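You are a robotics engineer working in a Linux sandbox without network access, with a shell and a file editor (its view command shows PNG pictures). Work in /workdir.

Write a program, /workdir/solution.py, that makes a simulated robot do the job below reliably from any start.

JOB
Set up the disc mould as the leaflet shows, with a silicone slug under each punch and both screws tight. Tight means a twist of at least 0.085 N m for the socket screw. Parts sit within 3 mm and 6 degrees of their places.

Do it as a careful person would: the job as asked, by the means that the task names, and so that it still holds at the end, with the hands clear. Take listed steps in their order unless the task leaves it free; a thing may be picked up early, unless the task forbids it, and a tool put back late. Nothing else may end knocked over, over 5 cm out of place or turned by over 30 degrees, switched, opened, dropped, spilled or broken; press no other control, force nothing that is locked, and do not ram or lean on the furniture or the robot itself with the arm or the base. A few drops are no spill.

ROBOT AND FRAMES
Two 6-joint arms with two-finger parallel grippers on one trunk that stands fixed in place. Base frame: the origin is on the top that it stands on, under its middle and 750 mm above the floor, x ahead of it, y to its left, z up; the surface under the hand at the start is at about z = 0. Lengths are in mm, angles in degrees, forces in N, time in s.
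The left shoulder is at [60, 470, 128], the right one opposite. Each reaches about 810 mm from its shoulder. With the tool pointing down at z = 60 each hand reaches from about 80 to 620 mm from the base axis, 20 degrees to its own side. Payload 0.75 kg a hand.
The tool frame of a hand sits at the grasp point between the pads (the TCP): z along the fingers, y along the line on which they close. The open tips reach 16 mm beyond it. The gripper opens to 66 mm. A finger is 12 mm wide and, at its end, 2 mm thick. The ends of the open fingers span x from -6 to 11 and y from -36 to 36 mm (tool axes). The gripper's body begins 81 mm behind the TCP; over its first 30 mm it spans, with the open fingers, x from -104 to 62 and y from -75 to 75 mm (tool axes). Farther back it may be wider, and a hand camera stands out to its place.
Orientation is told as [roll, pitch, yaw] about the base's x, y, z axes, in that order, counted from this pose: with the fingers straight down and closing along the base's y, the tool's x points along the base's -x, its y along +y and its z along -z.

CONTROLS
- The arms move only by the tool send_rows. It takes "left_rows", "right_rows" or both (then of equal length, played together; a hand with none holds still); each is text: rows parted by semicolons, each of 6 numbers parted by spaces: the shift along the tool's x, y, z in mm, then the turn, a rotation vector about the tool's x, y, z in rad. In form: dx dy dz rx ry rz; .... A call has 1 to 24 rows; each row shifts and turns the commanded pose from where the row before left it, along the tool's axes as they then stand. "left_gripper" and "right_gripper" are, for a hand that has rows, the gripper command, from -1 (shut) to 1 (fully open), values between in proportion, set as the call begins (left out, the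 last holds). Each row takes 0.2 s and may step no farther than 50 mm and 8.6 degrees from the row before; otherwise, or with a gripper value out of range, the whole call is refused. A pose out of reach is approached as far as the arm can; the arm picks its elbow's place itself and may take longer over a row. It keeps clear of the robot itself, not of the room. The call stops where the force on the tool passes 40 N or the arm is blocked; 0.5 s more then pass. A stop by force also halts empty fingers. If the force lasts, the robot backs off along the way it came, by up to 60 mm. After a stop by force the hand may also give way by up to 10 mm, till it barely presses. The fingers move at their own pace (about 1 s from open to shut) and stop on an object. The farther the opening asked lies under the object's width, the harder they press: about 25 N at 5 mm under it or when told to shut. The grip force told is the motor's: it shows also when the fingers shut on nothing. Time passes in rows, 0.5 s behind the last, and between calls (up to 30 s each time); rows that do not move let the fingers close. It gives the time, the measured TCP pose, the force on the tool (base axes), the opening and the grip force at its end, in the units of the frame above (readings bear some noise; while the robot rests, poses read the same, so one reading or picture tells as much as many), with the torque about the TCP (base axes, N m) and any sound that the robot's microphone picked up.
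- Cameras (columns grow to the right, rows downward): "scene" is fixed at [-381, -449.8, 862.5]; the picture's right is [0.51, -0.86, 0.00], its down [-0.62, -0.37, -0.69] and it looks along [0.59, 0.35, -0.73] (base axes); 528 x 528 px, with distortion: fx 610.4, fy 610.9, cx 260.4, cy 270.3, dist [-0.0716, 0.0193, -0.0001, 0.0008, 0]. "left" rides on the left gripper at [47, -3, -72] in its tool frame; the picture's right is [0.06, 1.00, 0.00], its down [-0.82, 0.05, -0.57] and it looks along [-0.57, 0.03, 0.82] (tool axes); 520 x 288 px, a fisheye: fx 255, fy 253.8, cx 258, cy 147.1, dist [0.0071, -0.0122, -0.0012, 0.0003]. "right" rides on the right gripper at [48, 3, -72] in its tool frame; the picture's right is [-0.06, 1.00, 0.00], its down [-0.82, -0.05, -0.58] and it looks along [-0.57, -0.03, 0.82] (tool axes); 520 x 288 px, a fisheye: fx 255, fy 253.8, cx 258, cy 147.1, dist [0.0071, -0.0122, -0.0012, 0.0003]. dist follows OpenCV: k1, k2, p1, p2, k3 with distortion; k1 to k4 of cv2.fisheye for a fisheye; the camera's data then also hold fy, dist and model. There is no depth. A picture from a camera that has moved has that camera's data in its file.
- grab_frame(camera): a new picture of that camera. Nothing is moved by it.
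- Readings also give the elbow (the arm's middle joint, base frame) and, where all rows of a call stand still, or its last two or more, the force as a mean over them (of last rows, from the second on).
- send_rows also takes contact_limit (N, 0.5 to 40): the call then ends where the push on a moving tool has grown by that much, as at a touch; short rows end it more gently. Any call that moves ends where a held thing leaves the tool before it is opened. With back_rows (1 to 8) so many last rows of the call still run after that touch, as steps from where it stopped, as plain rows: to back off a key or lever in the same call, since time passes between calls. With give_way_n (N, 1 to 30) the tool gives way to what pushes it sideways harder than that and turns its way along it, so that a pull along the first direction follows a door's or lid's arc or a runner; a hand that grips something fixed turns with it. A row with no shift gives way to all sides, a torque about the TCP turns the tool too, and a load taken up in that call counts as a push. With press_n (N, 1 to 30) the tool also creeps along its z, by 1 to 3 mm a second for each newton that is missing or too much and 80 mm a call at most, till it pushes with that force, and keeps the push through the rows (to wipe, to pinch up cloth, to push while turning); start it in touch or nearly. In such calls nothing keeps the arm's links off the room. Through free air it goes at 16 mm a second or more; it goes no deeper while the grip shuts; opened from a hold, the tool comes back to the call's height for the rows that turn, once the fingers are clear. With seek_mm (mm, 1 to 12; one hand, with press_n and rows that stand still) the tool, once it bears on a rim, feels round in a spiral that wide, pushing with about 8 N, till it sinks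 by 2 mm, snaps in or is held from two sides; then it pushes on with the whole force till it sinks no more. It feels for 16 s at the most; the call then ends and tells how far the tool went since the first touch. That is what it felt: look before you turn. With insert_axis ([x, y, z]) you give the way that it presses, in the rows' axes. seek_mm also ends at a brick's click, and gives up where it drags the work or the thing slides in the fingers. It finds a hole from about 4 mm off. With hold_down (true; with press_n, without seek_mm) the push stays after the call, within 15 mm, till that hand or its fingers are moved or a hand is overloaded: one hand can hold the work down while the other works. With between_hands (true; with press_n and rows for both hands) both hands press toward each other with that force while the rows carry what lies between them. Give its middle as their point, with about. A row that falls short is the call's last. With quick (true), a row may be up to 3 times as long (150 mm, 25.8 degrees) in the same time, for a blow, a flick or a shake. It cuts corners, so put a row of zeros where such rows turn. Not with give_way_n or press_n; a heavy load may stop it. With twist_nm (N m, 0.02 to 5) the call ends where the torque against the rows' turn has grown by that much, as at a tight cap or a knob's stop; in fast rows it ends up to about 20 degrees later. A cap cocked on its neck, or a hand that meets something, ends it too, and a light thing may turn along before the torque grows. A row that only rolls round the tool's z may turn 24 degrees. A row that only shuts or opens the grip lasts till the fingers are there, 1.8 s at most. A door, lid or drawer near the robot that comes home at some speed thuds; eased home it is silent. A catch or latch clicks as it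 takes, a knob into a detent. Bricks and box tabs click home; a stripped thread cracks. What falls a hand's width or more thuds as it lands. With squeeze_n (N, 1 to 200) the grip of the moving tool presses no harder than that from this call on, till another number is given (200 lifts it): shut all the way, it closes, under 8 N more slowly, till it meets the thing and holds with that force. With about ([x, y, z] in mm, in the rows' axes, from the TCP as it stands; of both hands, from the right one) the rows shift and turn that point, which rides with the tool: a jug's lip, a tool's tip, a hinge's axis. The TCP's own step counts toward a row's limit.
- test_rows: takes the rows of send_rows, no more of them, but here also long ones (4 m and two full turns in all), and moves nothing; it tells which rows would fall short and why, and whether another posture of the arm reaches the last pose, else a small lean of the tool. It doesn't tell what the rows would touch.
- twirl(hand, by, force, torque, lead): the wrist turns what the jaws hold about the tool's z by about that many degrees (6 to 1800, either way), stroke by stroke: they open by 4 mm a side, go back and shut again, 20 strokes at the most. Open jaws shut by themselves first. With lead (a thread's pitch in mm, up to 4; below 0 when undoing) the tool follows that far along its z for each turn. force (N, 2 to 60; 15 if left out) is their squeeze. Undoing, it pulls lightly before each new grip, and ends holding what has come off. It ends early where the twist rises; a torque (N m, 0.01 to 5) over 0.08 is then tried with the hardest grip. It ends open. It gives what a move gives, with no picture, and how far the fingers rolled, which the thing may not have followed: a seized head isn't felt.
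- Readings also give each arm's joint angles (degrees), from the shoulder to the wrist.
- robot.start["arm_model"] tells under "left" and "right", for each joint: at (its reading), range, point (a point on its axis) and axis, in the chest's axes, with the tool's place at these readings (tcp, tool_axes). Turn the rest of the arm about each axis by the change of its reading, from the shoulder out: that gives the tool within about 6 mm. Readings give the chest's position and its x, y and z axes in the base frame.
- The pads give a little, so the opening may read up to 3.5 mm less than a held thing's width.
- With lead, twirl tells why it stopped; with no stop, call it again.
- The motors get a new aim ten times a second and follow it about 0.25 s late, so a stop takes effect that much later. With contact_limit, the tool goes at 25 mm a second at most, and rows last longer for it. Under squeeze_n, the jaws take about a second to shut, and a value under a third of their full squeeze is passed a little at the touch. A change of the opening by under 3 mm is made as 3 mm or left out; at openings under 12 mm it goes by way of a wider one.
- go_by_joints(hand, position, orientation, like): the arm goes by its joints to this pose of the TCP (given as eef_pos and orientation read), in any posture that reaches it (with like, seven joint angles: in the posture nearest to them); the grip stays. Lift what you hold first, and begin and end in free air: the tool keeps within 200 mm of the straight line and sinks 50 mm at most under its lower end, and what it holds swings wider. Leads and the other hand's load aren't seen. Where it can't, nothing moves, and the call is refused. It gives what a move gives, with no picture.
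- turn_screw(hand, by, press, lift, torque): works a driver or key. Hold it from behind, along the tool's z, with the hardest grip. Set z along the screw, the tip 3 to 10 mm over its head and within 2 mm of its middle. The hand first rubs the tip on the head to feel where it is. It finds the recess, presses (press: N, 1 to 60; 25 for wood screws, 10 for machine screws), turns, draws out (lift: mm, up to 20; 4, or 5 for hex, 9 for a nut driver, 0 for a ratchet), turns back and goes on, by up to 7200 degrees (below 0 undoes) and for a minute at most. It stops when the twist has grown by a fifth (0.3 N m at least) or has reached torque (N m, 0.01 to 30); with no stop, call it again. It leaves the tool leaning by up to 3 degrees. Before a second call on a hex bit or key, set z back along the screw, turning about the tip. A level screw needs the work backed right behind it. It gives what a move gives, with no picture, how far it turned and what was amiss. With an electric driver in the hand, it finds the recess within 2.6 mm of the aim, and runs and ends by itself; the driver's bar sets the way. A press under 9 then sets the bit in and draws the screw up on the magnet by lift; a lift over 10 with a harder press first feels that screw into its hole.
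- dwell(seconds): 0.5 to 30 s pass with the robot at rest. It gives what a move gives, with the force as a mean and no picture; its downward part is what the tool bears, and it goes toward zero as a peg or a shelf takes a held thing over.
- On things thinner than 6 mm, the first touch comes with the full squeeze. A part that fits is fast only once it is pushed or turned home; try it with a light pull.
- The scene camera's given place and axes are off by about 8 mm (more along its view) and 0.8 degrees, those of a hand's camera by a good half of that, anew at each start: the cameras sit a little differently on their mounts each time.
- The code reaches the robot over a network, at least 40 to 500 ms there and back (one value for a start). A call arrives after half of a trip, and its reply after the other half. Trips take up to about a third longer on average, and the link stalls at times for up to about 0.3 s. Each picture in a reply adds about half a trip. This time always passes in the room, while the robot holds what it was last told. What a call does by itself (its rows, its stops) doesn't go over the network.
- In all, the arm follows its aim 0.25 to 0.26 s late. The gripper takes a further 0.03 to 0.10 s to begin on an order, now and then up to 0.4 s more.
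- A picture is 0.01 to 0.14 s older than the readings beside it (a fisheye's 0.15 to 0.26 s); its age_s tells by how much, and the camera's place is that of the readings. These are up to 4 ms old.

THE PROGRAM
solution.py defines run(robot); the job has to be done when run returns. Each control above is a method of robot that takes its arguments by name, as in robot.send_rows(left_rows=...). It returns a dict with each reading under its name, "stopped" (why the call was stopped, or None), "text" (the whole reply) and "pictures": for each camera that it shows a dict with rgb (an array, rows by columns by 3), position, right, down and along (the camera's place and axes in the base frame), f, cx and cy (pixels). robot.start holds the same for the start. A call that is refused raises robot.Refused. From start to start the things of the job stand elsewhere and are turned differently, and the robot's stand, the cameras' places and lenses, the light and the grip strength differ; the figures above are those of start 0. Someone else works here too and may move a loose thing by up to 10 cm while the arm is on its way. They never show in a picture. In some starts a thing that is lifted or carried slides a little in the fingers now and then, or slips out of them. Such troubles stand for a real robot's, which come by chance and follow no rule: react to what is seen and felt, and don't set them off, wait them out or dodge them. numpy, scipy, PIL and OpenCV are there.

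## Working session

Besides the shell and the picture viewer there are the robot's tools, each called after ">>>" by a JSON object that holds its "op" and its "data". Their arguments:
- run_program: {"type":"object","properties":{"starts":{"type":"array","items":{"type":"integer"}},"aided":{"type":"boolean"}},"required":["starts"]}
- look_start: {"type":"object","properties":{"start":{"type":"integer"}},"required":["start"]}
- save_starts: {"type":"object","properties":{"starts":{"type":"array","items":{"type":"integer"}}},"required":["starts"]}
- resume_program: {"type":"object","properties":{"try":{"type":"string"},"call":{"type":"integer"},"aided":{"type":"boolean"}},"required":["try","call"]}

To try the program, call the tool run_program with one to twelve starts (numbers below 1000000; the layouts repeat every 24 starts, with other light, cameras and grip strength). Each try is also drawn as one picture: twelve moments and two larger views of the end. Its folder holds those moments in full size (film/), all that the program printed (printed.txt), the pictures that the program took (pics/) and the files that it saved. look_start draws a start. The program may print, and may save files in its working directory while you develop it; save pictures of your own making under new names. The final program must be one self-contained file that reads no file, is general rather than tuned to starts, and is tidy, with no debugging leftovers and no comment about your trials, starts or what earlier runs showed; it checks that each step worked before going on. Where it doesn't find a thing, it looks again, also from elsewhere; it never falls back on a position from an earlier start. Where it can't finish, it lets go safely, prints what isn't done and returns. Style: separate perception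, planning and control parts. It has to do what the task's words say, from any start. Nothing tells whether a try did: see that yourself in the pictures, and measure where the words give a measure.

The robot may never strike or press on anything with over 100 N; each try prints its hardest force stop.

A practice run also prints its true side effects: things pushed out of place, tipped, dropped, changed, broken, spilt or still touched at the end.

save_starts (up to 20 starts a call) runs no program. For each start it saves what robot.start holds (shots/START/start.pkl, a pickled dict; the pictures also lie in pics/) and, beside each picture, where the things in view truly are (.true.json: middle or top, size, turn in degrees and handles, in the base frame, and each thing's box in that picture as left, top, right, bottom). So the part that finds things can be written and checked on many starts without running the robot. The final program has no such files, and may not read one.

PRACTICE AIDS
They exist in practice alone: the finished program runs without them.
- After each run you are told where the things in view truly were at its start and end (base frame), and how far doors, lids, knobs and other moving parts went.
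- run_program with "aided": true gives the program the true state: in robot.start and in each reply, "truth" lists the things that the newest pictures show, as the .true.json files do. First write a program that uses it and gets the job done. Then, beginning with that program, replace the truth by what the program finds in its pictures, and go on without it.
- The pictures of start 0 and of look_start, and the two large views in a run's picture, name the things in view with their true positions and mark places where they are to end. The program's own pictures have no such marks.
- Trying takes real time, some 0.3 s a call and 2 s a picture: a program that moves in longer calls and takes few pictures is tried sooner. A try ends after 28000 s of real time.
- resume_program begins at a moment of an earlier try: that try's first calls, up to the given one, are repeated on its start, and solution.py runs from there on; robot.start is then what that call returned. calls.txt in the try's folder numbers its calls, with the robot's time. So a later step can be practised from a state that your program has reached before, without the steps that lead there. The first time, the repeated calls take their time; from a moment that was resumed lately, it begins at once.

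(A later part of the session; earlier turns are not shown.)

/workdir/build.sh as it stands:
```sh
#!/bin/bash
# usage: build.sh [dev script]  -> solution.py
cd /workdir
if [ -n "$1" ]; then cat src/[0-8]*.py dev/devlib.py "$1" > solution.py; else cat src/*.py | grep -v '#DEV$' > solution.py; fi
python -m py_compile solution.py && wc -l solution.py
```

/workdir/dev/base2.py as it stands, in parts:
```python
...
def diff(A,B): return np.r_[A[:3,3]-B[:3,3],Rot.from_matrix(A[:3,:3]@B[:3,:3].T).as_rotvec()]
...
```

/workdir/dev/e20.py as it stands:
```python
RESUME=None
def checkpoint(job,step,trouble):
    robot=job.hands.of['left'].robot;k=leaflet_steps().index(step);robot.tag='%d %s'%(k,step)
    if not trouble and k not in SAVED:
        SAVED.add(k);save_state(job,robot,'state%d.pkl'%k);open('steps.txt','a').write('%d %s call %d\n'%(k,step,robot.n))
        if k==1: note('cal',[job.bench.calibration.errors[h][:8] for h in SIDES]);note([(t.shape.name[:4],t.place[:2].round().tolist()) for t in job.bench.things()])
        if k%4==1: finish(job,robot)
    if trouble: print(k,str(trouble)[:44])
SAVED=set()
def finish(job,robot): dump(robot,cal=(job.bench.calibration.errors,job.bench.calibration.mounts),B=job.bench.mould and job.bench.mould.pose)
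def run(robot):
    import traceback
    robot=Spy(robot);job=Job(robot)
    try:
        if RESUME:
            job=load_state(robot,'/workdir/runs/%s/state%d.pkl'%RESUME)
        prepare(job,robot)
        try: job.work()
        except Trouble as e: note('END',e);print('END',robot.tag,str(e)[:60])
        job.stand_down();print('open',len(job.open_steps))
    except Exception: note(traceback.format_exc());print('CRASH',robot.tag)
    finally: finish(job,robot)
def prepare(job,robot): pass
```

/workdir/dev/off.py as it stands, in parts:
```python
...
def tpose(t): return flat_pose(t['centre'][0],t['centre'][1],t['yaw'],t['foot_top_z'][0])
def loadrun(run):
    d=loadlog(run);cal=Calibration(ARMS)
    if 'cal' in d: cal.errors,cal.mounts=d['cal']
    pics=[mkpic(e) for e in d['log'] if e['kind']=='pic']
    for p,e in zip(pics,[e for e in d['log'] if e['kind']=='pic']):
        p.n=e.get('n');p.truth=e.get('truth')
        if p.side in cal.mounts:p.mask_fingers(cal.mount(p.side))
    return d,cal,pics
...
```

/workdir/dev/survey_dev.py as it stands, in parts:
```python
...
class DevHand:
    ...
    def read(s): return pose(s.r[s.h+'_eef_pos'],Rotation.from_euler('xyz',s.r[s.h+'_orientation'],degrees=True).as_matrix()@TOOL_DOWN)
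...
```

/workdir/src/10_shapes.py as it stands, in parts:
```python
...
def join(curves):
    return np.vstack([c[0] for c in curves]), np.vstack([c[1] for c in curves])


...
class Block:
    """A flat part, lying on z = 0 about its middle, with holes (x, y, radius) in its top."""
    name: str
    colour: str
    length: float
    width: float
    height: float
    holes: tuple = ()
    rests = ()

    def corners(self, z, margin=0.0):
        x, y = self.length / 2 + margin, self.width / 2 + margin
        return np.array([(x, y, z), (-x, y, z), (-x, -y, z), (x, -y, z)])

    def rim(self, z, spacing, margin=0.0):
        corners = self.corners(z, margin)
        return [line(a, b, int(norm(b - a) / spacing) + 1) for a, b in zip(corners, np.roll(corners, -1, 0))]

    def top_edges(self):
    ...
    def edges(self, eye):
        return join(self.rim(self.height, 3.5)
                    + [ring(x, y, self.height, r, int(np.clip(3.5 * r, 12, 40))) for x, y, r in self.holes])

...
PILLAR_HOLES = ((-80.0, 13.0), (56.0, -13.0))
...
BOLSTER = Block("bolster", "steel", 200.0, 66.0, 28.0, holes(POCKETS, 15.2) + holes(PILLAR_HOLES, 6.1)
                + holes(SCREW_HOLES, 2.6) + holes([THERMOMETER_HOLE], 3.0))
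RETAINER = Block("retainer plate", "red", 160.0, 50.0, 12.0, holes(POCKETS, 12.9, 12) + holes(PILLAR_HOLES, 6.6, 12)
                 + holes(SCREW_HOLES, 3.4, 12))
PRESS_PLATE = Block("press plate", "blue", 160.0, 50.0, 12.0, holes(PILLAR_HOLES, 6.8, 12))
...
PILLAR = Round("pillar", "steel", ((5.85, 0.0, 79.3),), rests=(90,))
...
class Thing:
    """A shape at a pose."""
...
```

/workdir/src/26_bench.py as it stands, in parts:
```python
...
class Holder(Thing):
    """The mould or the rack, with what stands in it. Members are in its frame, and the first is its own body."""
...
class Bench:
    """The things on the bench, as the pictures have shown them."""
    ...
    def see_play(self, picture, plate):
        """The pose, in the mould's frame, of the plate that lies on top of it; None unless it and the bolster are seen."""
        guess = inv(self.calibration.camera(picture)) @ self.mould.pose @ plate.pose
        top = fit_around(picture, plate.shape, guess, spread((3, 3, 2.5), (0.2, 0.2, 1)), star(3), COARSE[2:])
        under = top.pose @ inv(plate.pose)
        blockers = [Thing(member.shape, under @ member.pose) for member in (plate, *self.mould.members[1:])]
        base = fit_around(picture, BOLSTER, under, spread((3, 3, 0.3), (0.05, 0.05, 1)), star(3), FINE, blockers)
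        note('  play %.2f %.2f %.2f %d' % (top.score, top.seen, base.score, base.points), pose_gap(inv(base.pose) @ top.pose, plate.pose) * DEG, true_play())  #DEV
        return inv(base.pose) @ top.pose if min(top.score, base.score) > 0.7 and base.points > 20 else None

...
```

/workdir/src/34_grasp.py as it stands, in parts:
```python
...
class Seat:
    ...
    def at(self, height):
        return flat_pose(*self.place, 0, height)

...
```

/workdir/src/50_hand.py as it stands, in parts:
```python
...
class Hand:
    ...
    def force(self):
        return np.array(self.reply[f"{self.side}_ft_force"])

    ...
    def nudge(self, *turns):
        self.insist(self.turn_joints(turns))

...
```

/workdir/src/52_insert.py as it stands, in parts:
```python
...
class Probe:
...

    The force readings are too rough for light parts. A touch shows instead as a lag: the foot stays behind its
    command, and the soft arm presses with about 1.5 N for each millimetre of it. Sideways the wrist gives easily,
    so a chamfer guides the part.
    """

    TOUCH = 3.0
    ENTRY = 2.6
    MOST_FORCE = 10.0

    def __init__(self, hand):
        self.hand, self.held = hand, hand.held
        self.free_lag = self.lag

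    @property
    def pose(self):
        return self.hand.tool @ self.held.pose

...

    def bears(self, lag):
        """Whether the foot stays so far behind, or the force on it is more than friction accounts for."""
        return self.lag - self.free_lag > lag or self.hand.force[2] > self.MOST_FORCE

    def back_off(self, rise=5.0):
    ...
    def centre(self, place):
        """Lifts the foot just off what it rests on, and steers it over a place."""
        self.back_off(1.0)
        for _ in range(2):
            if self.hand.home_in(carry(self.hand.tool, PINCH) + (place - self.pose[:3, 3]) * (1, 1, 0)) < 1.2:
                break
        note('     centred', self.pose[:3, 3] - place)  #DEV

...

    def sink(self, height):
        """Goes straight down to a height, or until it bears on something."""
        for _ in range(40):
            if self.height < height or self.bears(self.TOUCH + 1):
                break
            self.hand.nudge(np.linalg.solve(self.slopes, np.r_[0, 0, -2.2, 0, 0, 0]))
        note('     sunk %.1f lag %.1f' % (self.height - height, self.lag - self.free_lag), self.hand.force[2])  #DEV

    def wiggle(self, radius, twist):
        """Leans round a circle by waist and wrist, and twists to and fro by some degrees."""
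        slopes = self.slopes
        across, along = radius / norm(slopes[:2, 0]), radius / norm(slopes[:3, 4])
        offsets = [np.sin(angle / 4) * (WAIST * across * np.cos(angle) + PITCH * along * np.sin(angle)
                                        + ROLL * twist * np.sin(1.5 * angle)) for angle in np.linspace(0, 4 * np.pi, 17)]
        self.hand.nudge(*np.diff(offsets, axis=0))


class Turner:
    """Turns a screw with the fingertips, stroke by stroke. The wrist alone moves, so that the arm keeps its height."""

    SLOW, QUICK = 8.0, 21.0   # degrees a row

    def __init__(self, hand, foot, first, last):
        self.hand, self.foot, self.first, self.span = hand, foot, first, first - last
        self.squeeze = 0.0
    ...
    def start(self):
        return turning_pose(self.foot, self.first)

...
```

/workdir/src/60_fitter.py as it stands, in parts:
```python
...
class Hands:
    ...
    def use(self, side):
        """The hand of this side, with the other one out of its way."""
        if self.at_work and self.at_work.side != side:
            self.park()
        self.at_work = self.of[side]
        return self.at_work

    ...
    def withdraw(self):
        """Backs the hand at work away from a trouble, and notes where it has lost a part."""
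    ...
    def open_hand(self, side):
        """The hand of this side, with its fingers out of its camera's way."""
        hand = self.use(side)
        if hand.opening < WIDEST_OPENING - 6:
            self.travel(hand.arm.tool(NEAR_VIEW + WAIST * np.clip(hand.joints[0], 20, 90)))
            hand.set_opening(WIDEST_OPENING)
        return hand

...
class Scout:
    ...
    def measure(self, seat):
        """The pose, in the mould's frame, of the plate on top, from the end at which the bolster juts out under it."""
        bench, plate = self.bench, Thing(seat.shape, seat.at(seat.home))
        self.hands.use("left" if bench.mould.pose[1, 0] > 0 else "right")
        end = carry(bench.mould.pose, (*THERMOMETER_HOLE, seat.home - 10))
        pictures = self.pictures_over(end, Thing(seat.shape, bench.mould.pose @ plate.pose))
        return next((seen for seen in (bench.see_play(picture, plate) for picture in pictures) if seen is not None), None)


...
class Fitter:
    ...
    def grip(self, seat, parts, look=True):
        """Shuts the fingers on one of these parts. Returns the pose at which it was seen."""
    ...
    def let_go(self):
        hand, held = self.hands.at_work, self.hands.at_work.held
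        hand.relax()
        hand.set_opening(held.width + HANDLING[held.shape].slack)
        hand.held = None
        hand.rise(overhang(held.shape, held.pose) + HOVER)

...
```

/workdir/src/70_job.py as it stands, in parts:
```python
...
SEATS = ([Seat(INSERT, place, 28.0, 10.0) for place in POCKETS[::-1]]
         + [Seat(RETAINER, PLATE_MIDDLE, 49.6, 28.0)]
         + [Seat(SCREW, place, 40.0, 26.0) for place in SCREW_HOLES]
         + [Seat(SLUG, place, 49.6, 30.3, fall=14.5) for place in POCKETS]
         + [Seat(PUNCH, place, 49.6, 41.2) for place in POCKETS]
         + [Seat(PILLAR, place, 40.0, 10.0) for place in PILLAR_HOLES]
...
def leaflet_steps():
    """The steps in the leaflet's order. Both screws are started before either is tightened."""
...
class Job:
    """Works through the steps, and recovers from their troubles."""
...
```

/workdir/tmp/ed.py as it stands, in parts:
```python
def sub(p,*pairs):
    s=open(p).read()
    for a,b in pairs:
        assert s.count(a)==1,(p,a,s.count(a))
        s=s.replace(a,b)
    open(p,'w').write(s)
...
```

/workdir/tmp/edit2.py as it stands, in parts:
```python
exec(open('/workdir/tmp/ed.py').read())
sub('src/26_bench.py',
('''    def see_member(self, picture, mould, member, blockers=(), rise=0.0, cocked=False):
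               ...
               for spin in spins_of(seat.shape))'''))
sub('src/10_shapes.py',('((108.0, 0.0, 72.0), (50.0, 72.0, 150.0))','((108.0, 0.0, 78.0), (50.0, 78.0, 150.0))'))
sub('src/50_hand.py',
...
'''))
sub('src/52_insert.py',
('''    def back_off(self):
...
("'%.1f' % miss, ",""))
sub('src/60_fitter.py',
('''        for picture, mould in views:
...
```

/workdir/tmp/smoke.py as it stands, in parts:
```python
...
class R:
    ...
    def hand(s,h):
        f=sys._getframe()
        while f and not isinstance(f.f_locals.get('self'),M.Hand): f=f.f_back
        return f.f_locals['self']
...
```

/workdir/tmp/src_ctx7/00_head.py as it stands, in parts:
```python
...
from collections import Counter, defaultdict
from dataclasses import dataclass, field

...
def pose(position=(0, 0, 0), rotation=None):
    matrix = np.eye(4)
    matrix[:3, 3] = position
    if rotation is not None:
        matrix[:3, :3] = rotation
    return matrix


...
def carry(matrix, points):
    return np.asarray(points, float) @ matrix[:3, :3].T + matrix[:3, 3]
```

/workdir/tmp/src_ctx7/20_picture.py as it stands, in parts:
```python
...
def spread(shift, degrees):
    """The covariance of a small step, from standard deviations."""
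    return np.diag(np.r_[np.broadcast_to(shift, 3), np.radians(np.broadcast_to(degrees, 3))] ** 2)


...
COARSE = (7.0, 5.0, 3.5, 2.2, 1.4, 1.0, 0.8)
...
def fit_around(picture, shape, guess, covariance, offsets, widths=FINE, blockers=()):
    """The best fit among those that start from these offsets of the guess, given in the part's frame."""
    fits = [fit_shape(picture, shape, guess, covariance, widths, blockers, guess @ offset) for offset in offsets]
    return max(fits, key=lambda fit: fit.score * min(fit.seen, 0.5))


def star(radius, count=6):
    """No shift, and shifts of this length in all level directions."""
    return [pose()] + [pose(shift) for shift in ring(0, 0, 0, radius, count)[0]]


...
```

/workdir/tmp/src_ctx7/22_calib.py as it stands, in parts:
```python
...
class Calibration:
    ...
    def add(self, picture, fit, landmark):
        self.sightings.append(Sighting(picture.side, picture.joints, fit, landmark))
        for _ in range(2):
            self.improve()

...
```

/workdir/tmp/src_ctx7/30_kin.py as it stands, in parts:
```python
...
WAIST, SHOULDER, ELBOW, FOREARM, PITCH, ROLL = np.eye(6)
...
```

```bash
cd /workdir && cat tmp/ed.py && cat > tmp/e1.py <<'EOF'
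exec(open('/workdir/tmp/ed.py').read())
sub('00_head.py','from dataclasses import dataclass, field','from dataclasses import dataclass, field, replace')
sub('10_shapes.py','''    """A flat part, lying on z = 0 about its middle, with holes (x, y, radius) in its top."""
''','''    """A flat part, lying on z = 0 about its middle, with holes (x, y, radius) in its top.

    Its lower edges count only if it is aloft, since shadows blur them on a ground.
    """
''')
sub('10_shapes.py','''    holes: tuple = ()
    rests = ()
''','''    holes: tuple = ()
    aloft: bool = False
    rests = ()
''')
sub('10_shapes.py','''        return join(self.rim(self.height, 3.5)
                    + [ring''','''        lower = [(points, tangents) for points, tangents in (self.rim(0, 3.5) if self.aloft else ())
                 if np.cross(eye - points[0], tangents[0])[2] > 0]
        return join(self.rim(self.height, 3.5) + lower
                    + [ring''')
sub('26_bench.py','''        top = fit_around(picture, plate.shape, guess, spread((3, 3, 2.5), (0.2, 0.2, 1)), star(3), COARSE[2:])
''','''        top = fit_around(picture, replace(plate.shape, aloft=True), guess, spread((3, 3, 2.5), (0.2, 0.2, 1)),
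                         star(3.5), COARSE[2:])
''')
EOF
python tmp/e1.py; cat > tmp/pl2.py <<'EOF'
exec(open('/workdir/dev/off.py').read())
import re
OUT=[]
def note(*a): OUT.append(' '.join(map(str,a)))
DEG=np.array([1,1,1,57.3,57.3,57.3])
def true_play():
    T={t['name']:t for t in CUR.truth or []}
    if 'mould bolster' in T and 'press plate' in T: return carry(inv(tpose(T['mould bolster'])),T['press plate']['centre'])[:2]+(12,0)
for run in sorted(glob.glob('/workdir/runs/%s_start*'%sys.argv[1])):
    r=run.split('/')[-1];ns=[int(l.split()[0]) for l in open(run+'/notes.txt') if ' play ' in l]
    d,cal,pics=loadrun(r);b=Bench(cal)
    b.mould=Holder(BOLSTER,d['B'],[Thing(BOLSTER,pose()),Thing(RETAINER,pose((-12,0,28)))]+[Thing(PILLAR,pose((*h,10))) for h in PILLAR_HOLES])
    for CUR in pics:
        if CUR.n in ns[:3]:
            b.see_play(CUR,Thing(PRESS_PLATE,pose((-12,0,68))));print(r,CUR.n,CUR.opening,OUT[-1])
EOF
python tmp/pl2.py 037
```

```text
def sub(p,*pairs):
    s=open(p).read()
    for a,b in pairs:
        assert s.count(a)==1,(p,a,s.count(a))
        s=s.replace(a,b)
    open(p,'w').write(s)
def cut(p,a,b,new=''):
    s=open(p).read();i=s.index(a);j=s.index(b,i) if b else len(s);open(p,'w').write(s[:i]+new+s[j:])
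037_start53 2283 19.8   play 0.95 0.23 0.93 54 [ 3.09 -0.48 -0.12 -0.    0.01 -0.18] [-1. -1.]
037_start53 2311 19.8   play 0.91 0.22 0.95 55 [ 0.99 -0.2  -0.11 -0.    0.   -0.01] [-3.  0.]
037_start54 1070 19.8   play 0.97 0.18 0.98 64 [-0.04  1.17 -0.05 -0.    0.   -0.16] [0.84 0.72]
037_start55 1249 19.8   play 0.88 0.43 0.93 51 [ 0.49  0.16 -0.03 -0.    0.    0.2 ] [0.34 0.2 ]
037_start56 1282 19.8   play 0.83 0.33 0.90 53 [ 4.4   1.58 -0.2  -0.    0.01 -0.63] [0.01 0.42]
037_start56 1317 19.8   play 0.86 0.31 0.92 53 [ 2.1   0.22 -0.15 -0.    0.01 -0.83] [-2.03 -0.51]
037_start56 1358 19.8   play 0.90 0.30 0.87 53 [ 3.07  1.14 -0.23 -0.    0.01 -0.88] [-1.03 -0.55]
037_start57 1037 19.7   play 0.87 0.45 0.94 51 [-0.38  0.45 -0.05 -0.    0.   -0.31] [-0.76  1.04]
037_start58 1092 19.8   play 0.90 0.48 0.91 52 [-0.61  0.11  0.01 -0.   -0.    0.01] [-1.11  1.09]
037_start59 1191 19.8   play 0.96 0.33 0.94 54 [-0.75  0.69 -0.01 -0.    0.   -0.05] [-1.03  0.55]
037_start60 1102 20.0   play 0.90 0.36 0.96 52 [-0.43  0.23 -0.01  0.    0.   -0.27] [-0.13 -0.96]
037_start61 1346 19.9   play 0.87 0.36 0.94 51 [ 0.92  1.33  0.04 -0.   -0.   -0.07] [0.42 1.41]
037_start61 1377 19.9   play 0.87 0.37 0.93 52 [ 0.76  0.67  0.02  0.   -0.    0.05] [0.83 0.5 ]
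037_start62 1229 19.8   play 0.90 0.21 0.97 59 [ 3.41  0.48 -0.08 -0.    0.   -0.2 ] [-1.    1.05]
037_start62 1257 19.8   play 0.90 0.18 0.97 61 [ 1.26  0.12 -0.12 -0.    0.   -0.34] [-3.13  0.37]
037_start63 1286 19.8   play 0.88 0.27 0.95 52 [ 0.86  1.22 -0.    0.   -0.   -0.2 ] [0.97 0.62]
037_start64 1219 20.0   play 0.88 0.17 0.97 59 [ 3.07  0.3  -0.09 -0.    0.   -0.33] [-1.14  0.52]
037_start64 1257 20.0   play 0.98 0.15 0.98 59 [ 0.08  0.29 -0.03 -0.    0.    0.08] [-0.16  0.33]Traceback (most recent call last):
  File "/workdir/tmp/e1.py", line 2, in <module>
    sub('00_head.py','from dataclasses import dataclass, field','from dataclasses import dataclass, field, replace')
    ~~~^^^^^^^^^^^^^^^^^^^^^^^^^^^^^^^^^^^^^^^^^^^^^^^^^^^^^^^^^^^^^^^^^^^^^^^^^^^^^^^^^^^^^^^^^^^^^^^^^^^^^^^^^^^^^
  File "<string>", line 2, in sub
FileNotFoundError: [Errno 2] No such file or directory: '00_head.py'
```

```bash
cd /workdir && cat > tmp/ed.py <<'EOF'
def _p(p): return p if p.startswith('/') else '/workdir/src/'+p
def sub(p,a,b):
    p=_p(p);s=open(p).read()
    assert s.count(a)==1,(p,a,s.count(a))
    open(p,'w').write(s.replace(a,b))
def cut(p,a,b,new=''):
    p=_p(p);s=open(p).read();i=s.index(a);j=s.index(b,i) if b else len(s);open(p,'w').write(s[:i]+new+s[j:])
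EOF
cp -r src tmp/src037; python tmp/e1.py; python tmp/pl2.py 037
```

```text
037_start53 2283 19.8   play 0.95 0.25 0.97 56 [-1.23 -1.2  -0.04 -0.    0.   -0.06] [-1. -1.]
037_start53 2311 19.8   play 0.96 0.23 0.98 58 [-3.4  -1.07  0.   -0.   -0.    0.12] [-3.  0.]
037_start54 1070 19.8   play 0.93 0.22 0.98 64 [-0.11  1.19 -0.05 -0.    0.   -0.19] [0.84 0.72]
037_start55 1249 19.8   play 0.87 0.44 0.93 51 [ 0.41  0.08 -0.04 -0.    0.    0.22] [0.34 0.2 ]
037_start56 1282 19.8   play 0.96 0.29 0.96 53 [-0.37  0.69 -0.05 -0.    0.   -0.48] [0.01 0.42]
037_start56 1317 19.8   play 0.96 0.29 0.96 53 [-2.96 -0.47 -0.02  0.    0.   -0.71] [-2.03 -0.51]
037_start56 1358 19.8   play 0.95 0.28 0.96 53 [-1.6  -0.09 -0.02 -0.    0.   -0.66] [-1.03 -0.55]
037_start57 1037 19.7   play 0.87 0.45 0.93 51 [-0.38  0.45 -0.05 -0.    0.   -0.32] [-0.76  1.04]
037_start58 1092 19.8   play 0.90 0.48 0.90 52 [-0.62  0.11  0.01 -0.   -0.    0.01] [-1.11  1.09]
037_start59 1191 19.8   play 0.94 0.35 0.94 54 [-0.92  0.82 -0.02 -0.    0.   -0.05] [-1.03  0.55]
037_start60 1102 20.0   play 0.89 0.37 0.96 52 [-0.39  0.22 -0.    0.   -0.   -0.29] [-0.13 -0.96]
037_start61 1346 19.9   play 0.87 0.38 0.94 51 [ 0.92  1.33  0.04 -0.   -0.   -0.08] [0.42 1.41]
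037_start61 1377 19.9   play 0.87 0.38 0.93 52 [ 0.62  0.59 -0.   -0.    0.    0.07] [0.83 0.5 ]
037_start62 1229 19.8   play 0.96 0.22 0.97 61 [-1.18  0.36 -0.06 -0.    0.   -0.21] [-1.    1.05]
037_start62 1257 19.8   play 0.97 0.19 0.98 62 [-3.6  -0.28 -0.02 -0.    0.   -0.32] [-3.13  0.37]
037_start63 1286 19.8   play 0.90 0.28 0.95 52 [ 0.84  1.24 -0.01  0.    0.   -0.22] [0.97 0.62]
037_start64 1219 20.0   play 0.96 0.19 0.98 60 [-1.13  0.22 -0.05 -0.    0.   -0.4 ] [-1.14  0.52]
037_start64 1257 20.0   play 0.96 0.20 0.98 59 [-0.02  0.27 -0.03 -0.    0.    0.13] [-0.16  0.33]
```

```bash
cd /workdir && cat > tmp/e2.py <<'EOF'
exec(open('/workdir/tmp/ed.py').read())
sub('60_fitter.py','''        """The pose, in the mould's frame, of the plate on top, from the end at which the bolster juts out under it."""
        bench, plate = self.bench, Thing(seat.shape, seat.at(seat.home))
        self.hands.use("left" if bench.mould.pose[1, 0] > 0 else "right")
''','''        """The pose, in the mould's frame, of the plate on top: the median of views of the bolster's free end."""
        bench, plate = self.bench, Thing(seat.shape, seat.at(seat.home))
        self.hands.open_hand("left" if bench.mould.pose[1, 0] > 0 else "right")
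''')
sub('60_fitter.py','''        return next((seen for seen in (bench.see_play(picture, plate) for picture in pictures) if seen is not None), None)
''','''        poses = [seen for seen in (bench.see_play(picture, plate) for picture in pictures) if seen is not None]
        return sorted(poses, key=lambda seen: norm(seen[:3, 3] - plate.place))[len(poses) // 2] if poses else None
''')
sub('52_insert.py','''    def bears(self, lag):
        """Whether the foot stays so far behind, or the force on it is more than friction accounts for."""
        return self.lag - self.free_lag > lag or self.hand.force[2] > self.MOST_FORCE
''','''    def bears(self, lag):
        """Whether the foot stays so far behind, or the force on it is more than that and friction account for."""
        return self.lag - self.free_lag > lag or self.hand.force[2] > self.FRICTION + self.STIFFNESS * lag
''')
sub('52_insert.py','''    MOST_FORCE = 10.0
''','''    FRICTION, STIFFNESS = 4.0, 1.5
''')
EOF
grep -n "bears\|MOST_FORCE\|\.sink(" src/*.py
```

```text
src/52_insert.py:17:    MOST_FORCE = 10.0
src/52_insert.py:40:    def bears(self, lag):
src/52_insert.py:42:        return self.lag - self.free_lag > lag or self.hand.force[2] > self.MOST_FORCE
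src/52_insert.py:71:            if self.bears(self.TOUCH if gap < 1.5 else 2 * self.TOUCH):
src/52_insert.py:86:        """Goes straight down to a height, or until it bears on something."""
src/52_insert.py:88:            if self.height < height or self.bears(self.TOUCH + 1):
src/52_insert.py:154:        """Whether the screw bears this twist, in N m, within so many strokes."""
src/60_fitter.py:338:        probe.sink(aim)
src/60_fitter.py:342:                probe.sink(aim)
src/60_fitter.py:346:                probe.sink(aim)
src/60_fitter.py:377:        probe.sink(rest[2, 3] - 3)
src/70_job.py:150:            Probe(self.hands.carrier).sink(0)
```

```bash
cd /workdir && cat > tmp/e2.py <<'EOF'
exec(open('/workdir/tmp/ed.py').read())
sub('60_fitter.py','''        """The pose, in the mould's frame, of the plate on top, from the end at which the bolster juts out under it."""
        bench, plate = self.bench, Thing(seat.shape, seat.at(seat.home))
        self.hands.use("left" if bench.mould.pose[1, 0] > 0 else "right")
''','''        """The pose, in the mould's frame, of the plate on top: the median of views of the bolster's free end."""
        bench, plate = self.bench, Thing(seat.shape, seat.at(seat.home))
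        self.hands.open_hand("left" if bench.mould.pose[1, 0] > 0 else "right")
''')
sub('60_fitter.py','''        return next((seen for seen in (bench.see_play(picture, plate) for picture in pictures) if seen is not None), None)
''','''        poses = [seen for seen in (bench.see_play(picture, plate) for picture in pictures) if seen is not None]
        return sorted(poses, key=lambda seen: norm(seen[:3, 3] - plate.place))[len(poses) // 2] if poses else None
''')
sub('52_insert.py','''    def bears(self, lag):
        """Whether the foot stays so far behind, or the force on it is more than friction accounts for."""
        return self.lag - self.free_lag > lag or self.hand.force[2] > self.MOST_FORCE
''','''    def bears(self, lag, firmness=1.0):
        """Whether the foot stays so far behind, or the force on it is more than friction accounts for."""
        return self.lag - self.free_lag > lag * firmness or self.hand.force[2] > self.MOST_FORCE * firmness
''')
sub('52_insert.py','''    def sink(self, height):
''','''    def sink(self, height, firmness=1.0):
''')
sub('52_insert.py','self.bears(self.TOUCH + 1):','self.bears(self.TOUCH + 1, firmness):')
sub('52_insert.py','''        self.hand.nudge(*np.diff(offsets, axis=0))
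''','''        self.hand.nudge(*np.diff(offsets, axis=0))

    def work_in(self, height):
        """Gets a part that binds in its hole down to a height, by rocking it under an ever firmer push."""
        for firmness in (1.5, 2.0, 2.5, 2.5, 2.5, 2.5, 2.5, 2.5):
            self.sink(height, firmness)
            if self.height < height:
                return
            self.wiggle(6.0, 6.0)
''')
sub('60_fitter.py','''        for _ in range(2):
            if probe.height > bottom[2] + (1.2''','''        if seat.shape is PILLAR:
            probe.work_in(bottom[2] + 4.0)
            probe.sink(aim)
        for _ in range(2):
            if probe.height > bottom[2] + (1.2''')
EOF
python tmp/e2.py; cat dev/e21.py | head -40; cat tmp/smoke.py | head -70
```

```text
# forced drops (dev experiment): exercise the recovery. Screws are not turned here.
SAVED=set();PLAN={};RNG=None;NOTE=[]
def checkpoint(job,step,trouble):
    robot=job.hands.of['left'].robot;k=leaflet_steps().index(step);robot.tag='%d %s'%(k,step)
    if not trouble:
        name='state%d_%d.pkl'%(k,robot.n);save_state(job,robot,name)
        if k not in SAVED and k%4==1: finish(job,robot)
        SAVED.add(k)
    if trouble and 'suit its seat' not in str(trouble): NOTE.append('%d:%s'%(k,str(trouble).replace('the ','')[:22]))
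def finish(job,robot): dump(robot,cal=(job.bench.calibration.errors,job.bench.calibration.mounts),B=job.bench.mould and job.bench.mould.pose)
_travel=Hands.travel
def travel(self,tool,obstacles=()):
    hand=self.at_work
    k=int(hand.robot.tag.split()[0] or 0)
    if hand.held and k in PLAN:
        tilt=PLAN.pop(k);path=self.space(obstacles).path(hand.arm.joints(hand.tool),hand.arm.joints(tool))
        st=[hand.joints]+[hand.calibration.joints(hand.side,hand.arm.tool(j)) for j in path]
        J=[j for a,b in zip(st,st[1:]) for j in hand.arm.between(a,b)];n=max(1,int(len(J)*RNG.uniform(.25,.7)))
        hand.regain_step();hand.follow(J[:n])
        if tilt:
            T=hand.tool;c=carry(T,PINCH);r=(c-hand.arm.shoulder)*(1,1,0);ax=turn(UP*RNG.uniform(-1.3,1.3))@np.cross(r/norm(r),UP)
            G=pose(c)@pose(rotation=turn(ax*np.radians(tilt)))@pose(-c)@T
            if self.space(()).postures([G])[1][0]>5: hand.slide(G,25)
        note('FORCED DROP',hand.held.shape.name,tilt,carry(hand.tool,hand.held.place))
        hand.set_opening(hand.held.width+25);hand.set_opening(0)
        raise Trouble('DROP')
    _travel(self,tool,obstacles)
Hands.travel=travel
def run(robot):
    global RNG
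    import traceback
    robot=Spy(robot);job=Job(robot);S=leaflet_steps();robot.tag='0'
    RNG=np.random.default_rng(int(abs(robot.start['right_eef_pos'][0]*100+robot.start['left_eef_pos'][1]*10)))
    ks=lambda sh:[k for k,s in enumerate(S) if s.action=='set in' and s.seat.shape is sh]
    PLAN[RNG.choice(ks(SCREW))]=0;PLAN[RNG.choice(ks(PUNCH))]=RNG.choice([0,30])
    PLAN[RNG.choice(ks(PILLAR)+ks(PILLAR)+ks(THERMOMETER))]=0;PLAN[RNG.choice(ks(INSERT)+ks(SLUG))]=45
    job.done|={s for s in S if s.action in('start','tighten')};job.ATTEMPTS=8
    try:
        while job.open_steps:
            try: job.work()
# kinematic mock: runs solution.py against the logged pictures of a run. usage: smoke.py RUN [max calls]
import sys,os,pickle,time,numpy as np
src=open('/workdir/solution.py').read();import types;M=types.ModuleType('solution');sys.modules['solution']=M;exec(compile(src,'solution.py','exec'),M.__dict__)
d=pickle.load(open('/workdir/runs/%s/log.pkl'%sys.argv[1],'rb'));MAX=int(sys.argv[2]) if len(sys.argv)>2 else 10**9
os.makedirs('/tmp/smoke',exist_ok=True);os.chdir('/tmp/smoke')
ARM={h:M.Arm(h) for h in M.SIDES};P=[e for e in d['log'] if e['kind']=='pic']
for e in P: e['j']=ARM[e['h']].joints(M.read_pose(e['r'],e['h']))
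class Done(BaseException): pass
class R:
    class Refused(Exception): pass
    def __init__(s): s.start=d['start'];s.r={k:v for k,v in s.start.items() if k!='pictures'};s.cmd={h:M.read_pose(s.r,h) for h in M.SIDES};s.n=0
    def hand(s,h):
        f=sys._getframe()
        while f and not isinstance(f.f_locals.get('self'),M.Hand): f=f.f_back
        return f.f_locals['self']
    def step(s):
        f=sys._getframe()
        while f and 'step' not in f.f_locals or (f and not isinstance(f.f_locals['step'],M.Step)): f=f.f_back
        return M.leaflet_steps().index(f.f_locals['step']) if f else 99
    def reply(s,h):
        s.n+=1
        if s.n>MAX: raise Done
        H=s.hand(h);j=ARM[h].joints(s.cmd[h]);q=j-(ARM[h].joints(H.command_for(j))-j);T=ARM[h].tool(q);s.r=dict(s.r,stopped=None)
        s.r[h+'_eef_pos']=T[:3,3].tolist();s.r[h+'_orientation']=M.Rotation.from_matrix(T[:3,:3]@M.TOOL_DOWN).as_euler('xyz',degrees=True).tolist();return s.r
    def send_rows(s,**k):
        h='left' if 'left_rows' in k else 'right'
        for row in k[h+'_rows'].split(';'):
            v=np.array(row.split(),float);assert np.linalg.norm(v[:3])<=50*(1+2*k.get('quick',0)) and np.linalg.norm(v[3:])<=.1501*(1+2*k.get('quick',0)),v
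            s.cmd[h]=s.cmd[h]@M.step_pose(v)
        r=s.reply(h)
        if h+'_gripper' in k:
            g=k[h+'_gripper'];f=sys._getframe()
            while f and f.f_code.co_name not in('grip','stroke'): f=f.f_back
            r[h+'_finger_gap']=33*(g+1) if g>-1 else (f.f_locals.get('width',9)-.7 if f else 0);r[h+'_gripper_force']=30*(g==-1)
        if 'twist_nm' in k: r['stopped']='the torque grew'
        return r
    def go_by_joints(s,hand,position,orientation,like):
        s.cmd[hand]=M.read_pose({hand+'_eef_pos':position,hand+'_orientation':orientation},hand);return s.reply(hand)
    def grab_frame(s,camera):
        j=ARM[camera].joints(M.read_pose(s.r,camera));k=s.step();s.n+=1
        e=min((e for e in P if e['h']==camera),key=lambda e:np.abs(e['j']-j).sum()+3*abs(int(e['tag'].split()[0] or 0)-k)+abs(e['r'][camera+'_finger_gap']-s.r[camera+'_finger_gap']))
        if np.abs(e['j']-j).max()<4:
            for f in('_eef_pos','_orientation'): s.hand(camera).reply[camera+f]=e['r'][camera+f]
        return dict(pictures={camera:e['pic']},truth=e['truth'])
t0=time.time();r=R()
if len(sys.argv)>3:
    M.RESUME=(sys.argv[1],int(sys.argv[3]))
    def prep(job,robot):
        for h,H in job.hands.of.items():
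            r.cmd[h]=H.command
            for k,v in H.reply.items():
                if k.startswith(h): r.r[k]=v
        robot.last=r.r
    M.prepare=prep
try: M.run(r)
except Done: pass
print('calls',r.n,'%.0f s'%(time.time()-t0))
if os.path.exists('notes.txt'): os.system('grep -E "==|TROUBLE|Error" notes.txt | cut -c1-110 | tail -25')
```

```bash
cd /workdir && cat dev/e20.py > dev/e24.py && cat >> dev/e24.py <<'EOF'
# experiment: the retainer is twisted to the end of its play before the screws are tightened
_do=Job.do
def do(self,step):
    k=leaflet_steps().index(step)
    if k in (9,10) and k not in TWISTED:
        TWISTED.add(k);seat=SEATS[3];m=self.members[seat];ms=self.bench.mould.members;i=ms.index(m);ms.remove(m)
        try:
            self.fitter.grip(seat,[Thing(RETAINER,self.bench.mould.pose@m.pose)]);h=self.hands.at_work
            s=1 if int(abs(self.scout.start['right_eef_pos'][0]*10))%2 else -1
            h.nudge(*[ROLL*s*1.0]*4,ROLL*0,ROLL*0);note('twisted',s);self.fitter.let_go()
        except Trouble as e: note('twist failed',e);self.hands.withdraw()
        ms.insert(i,m)
    _do(self,step)
TWISTED=set();Job.do=do
EOF
./build.sh dev/e24.py && (timeout 500 python tmp/smoke.py 037_start54 150 9 2>&1 | tail -8; grep -n "twist" /tmp/smoke/notes.txt | head -5;  timeout 500 python tmp/smoke.py 037_start54 300 17 2>&1 | tail -8; grep play /tmp/smoke/notes.txt)
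```

```text
2905 solution.py
   0 == tighten the screw at (56.0, 13.0) 
 146 == tighten the screw at (-80.0, -13.0) 
calls 151 2 s
6:  13 twisted -1
17:  64   stroke 8.0 {'twist_nm': 0.06} 8.3 [0.   0.   0.01] 30 8.3 [ 1.13 -0.03  0.02] turned 186 the torque grew
31: 140   stroke 8.0 {'twist_nm': 0.085} 8.3 [-0.38  0.56  0.05] 30 8.3 [0.75 0.52 0.06] turned 186 the torque grew
   0 == set in the pillar at (-80.0, 13.0) 
  41 == set in the pillar at (56.0, -13.0) 
  81 == set in the press plate at (-12.0, 0.0) 
 141 == set in the thermometer at (88.0, 0.0) 
open 0
calls 180 14 s
 132   play 0.36 0.74 0.94 63 [-0.15  1.35 -0.07 -0.    0.   -0.34] [0.84 0.72]
 135   play 0.24 0.94 0.21 98 [ 0.5  -4.1  -0.01  0.    0.   -0.65] [-117.14  172.36]
 138   play 0.10 0.23 0.08 108 [-2.83  0.09  0.02  0.   -0.    0.24] [0.84 0.72]
 141   play 0.27 0.58 0.21 63 [ 1.67  1.31  0.05 -0.   -0.    0.37] [-117.14  172.36]
```

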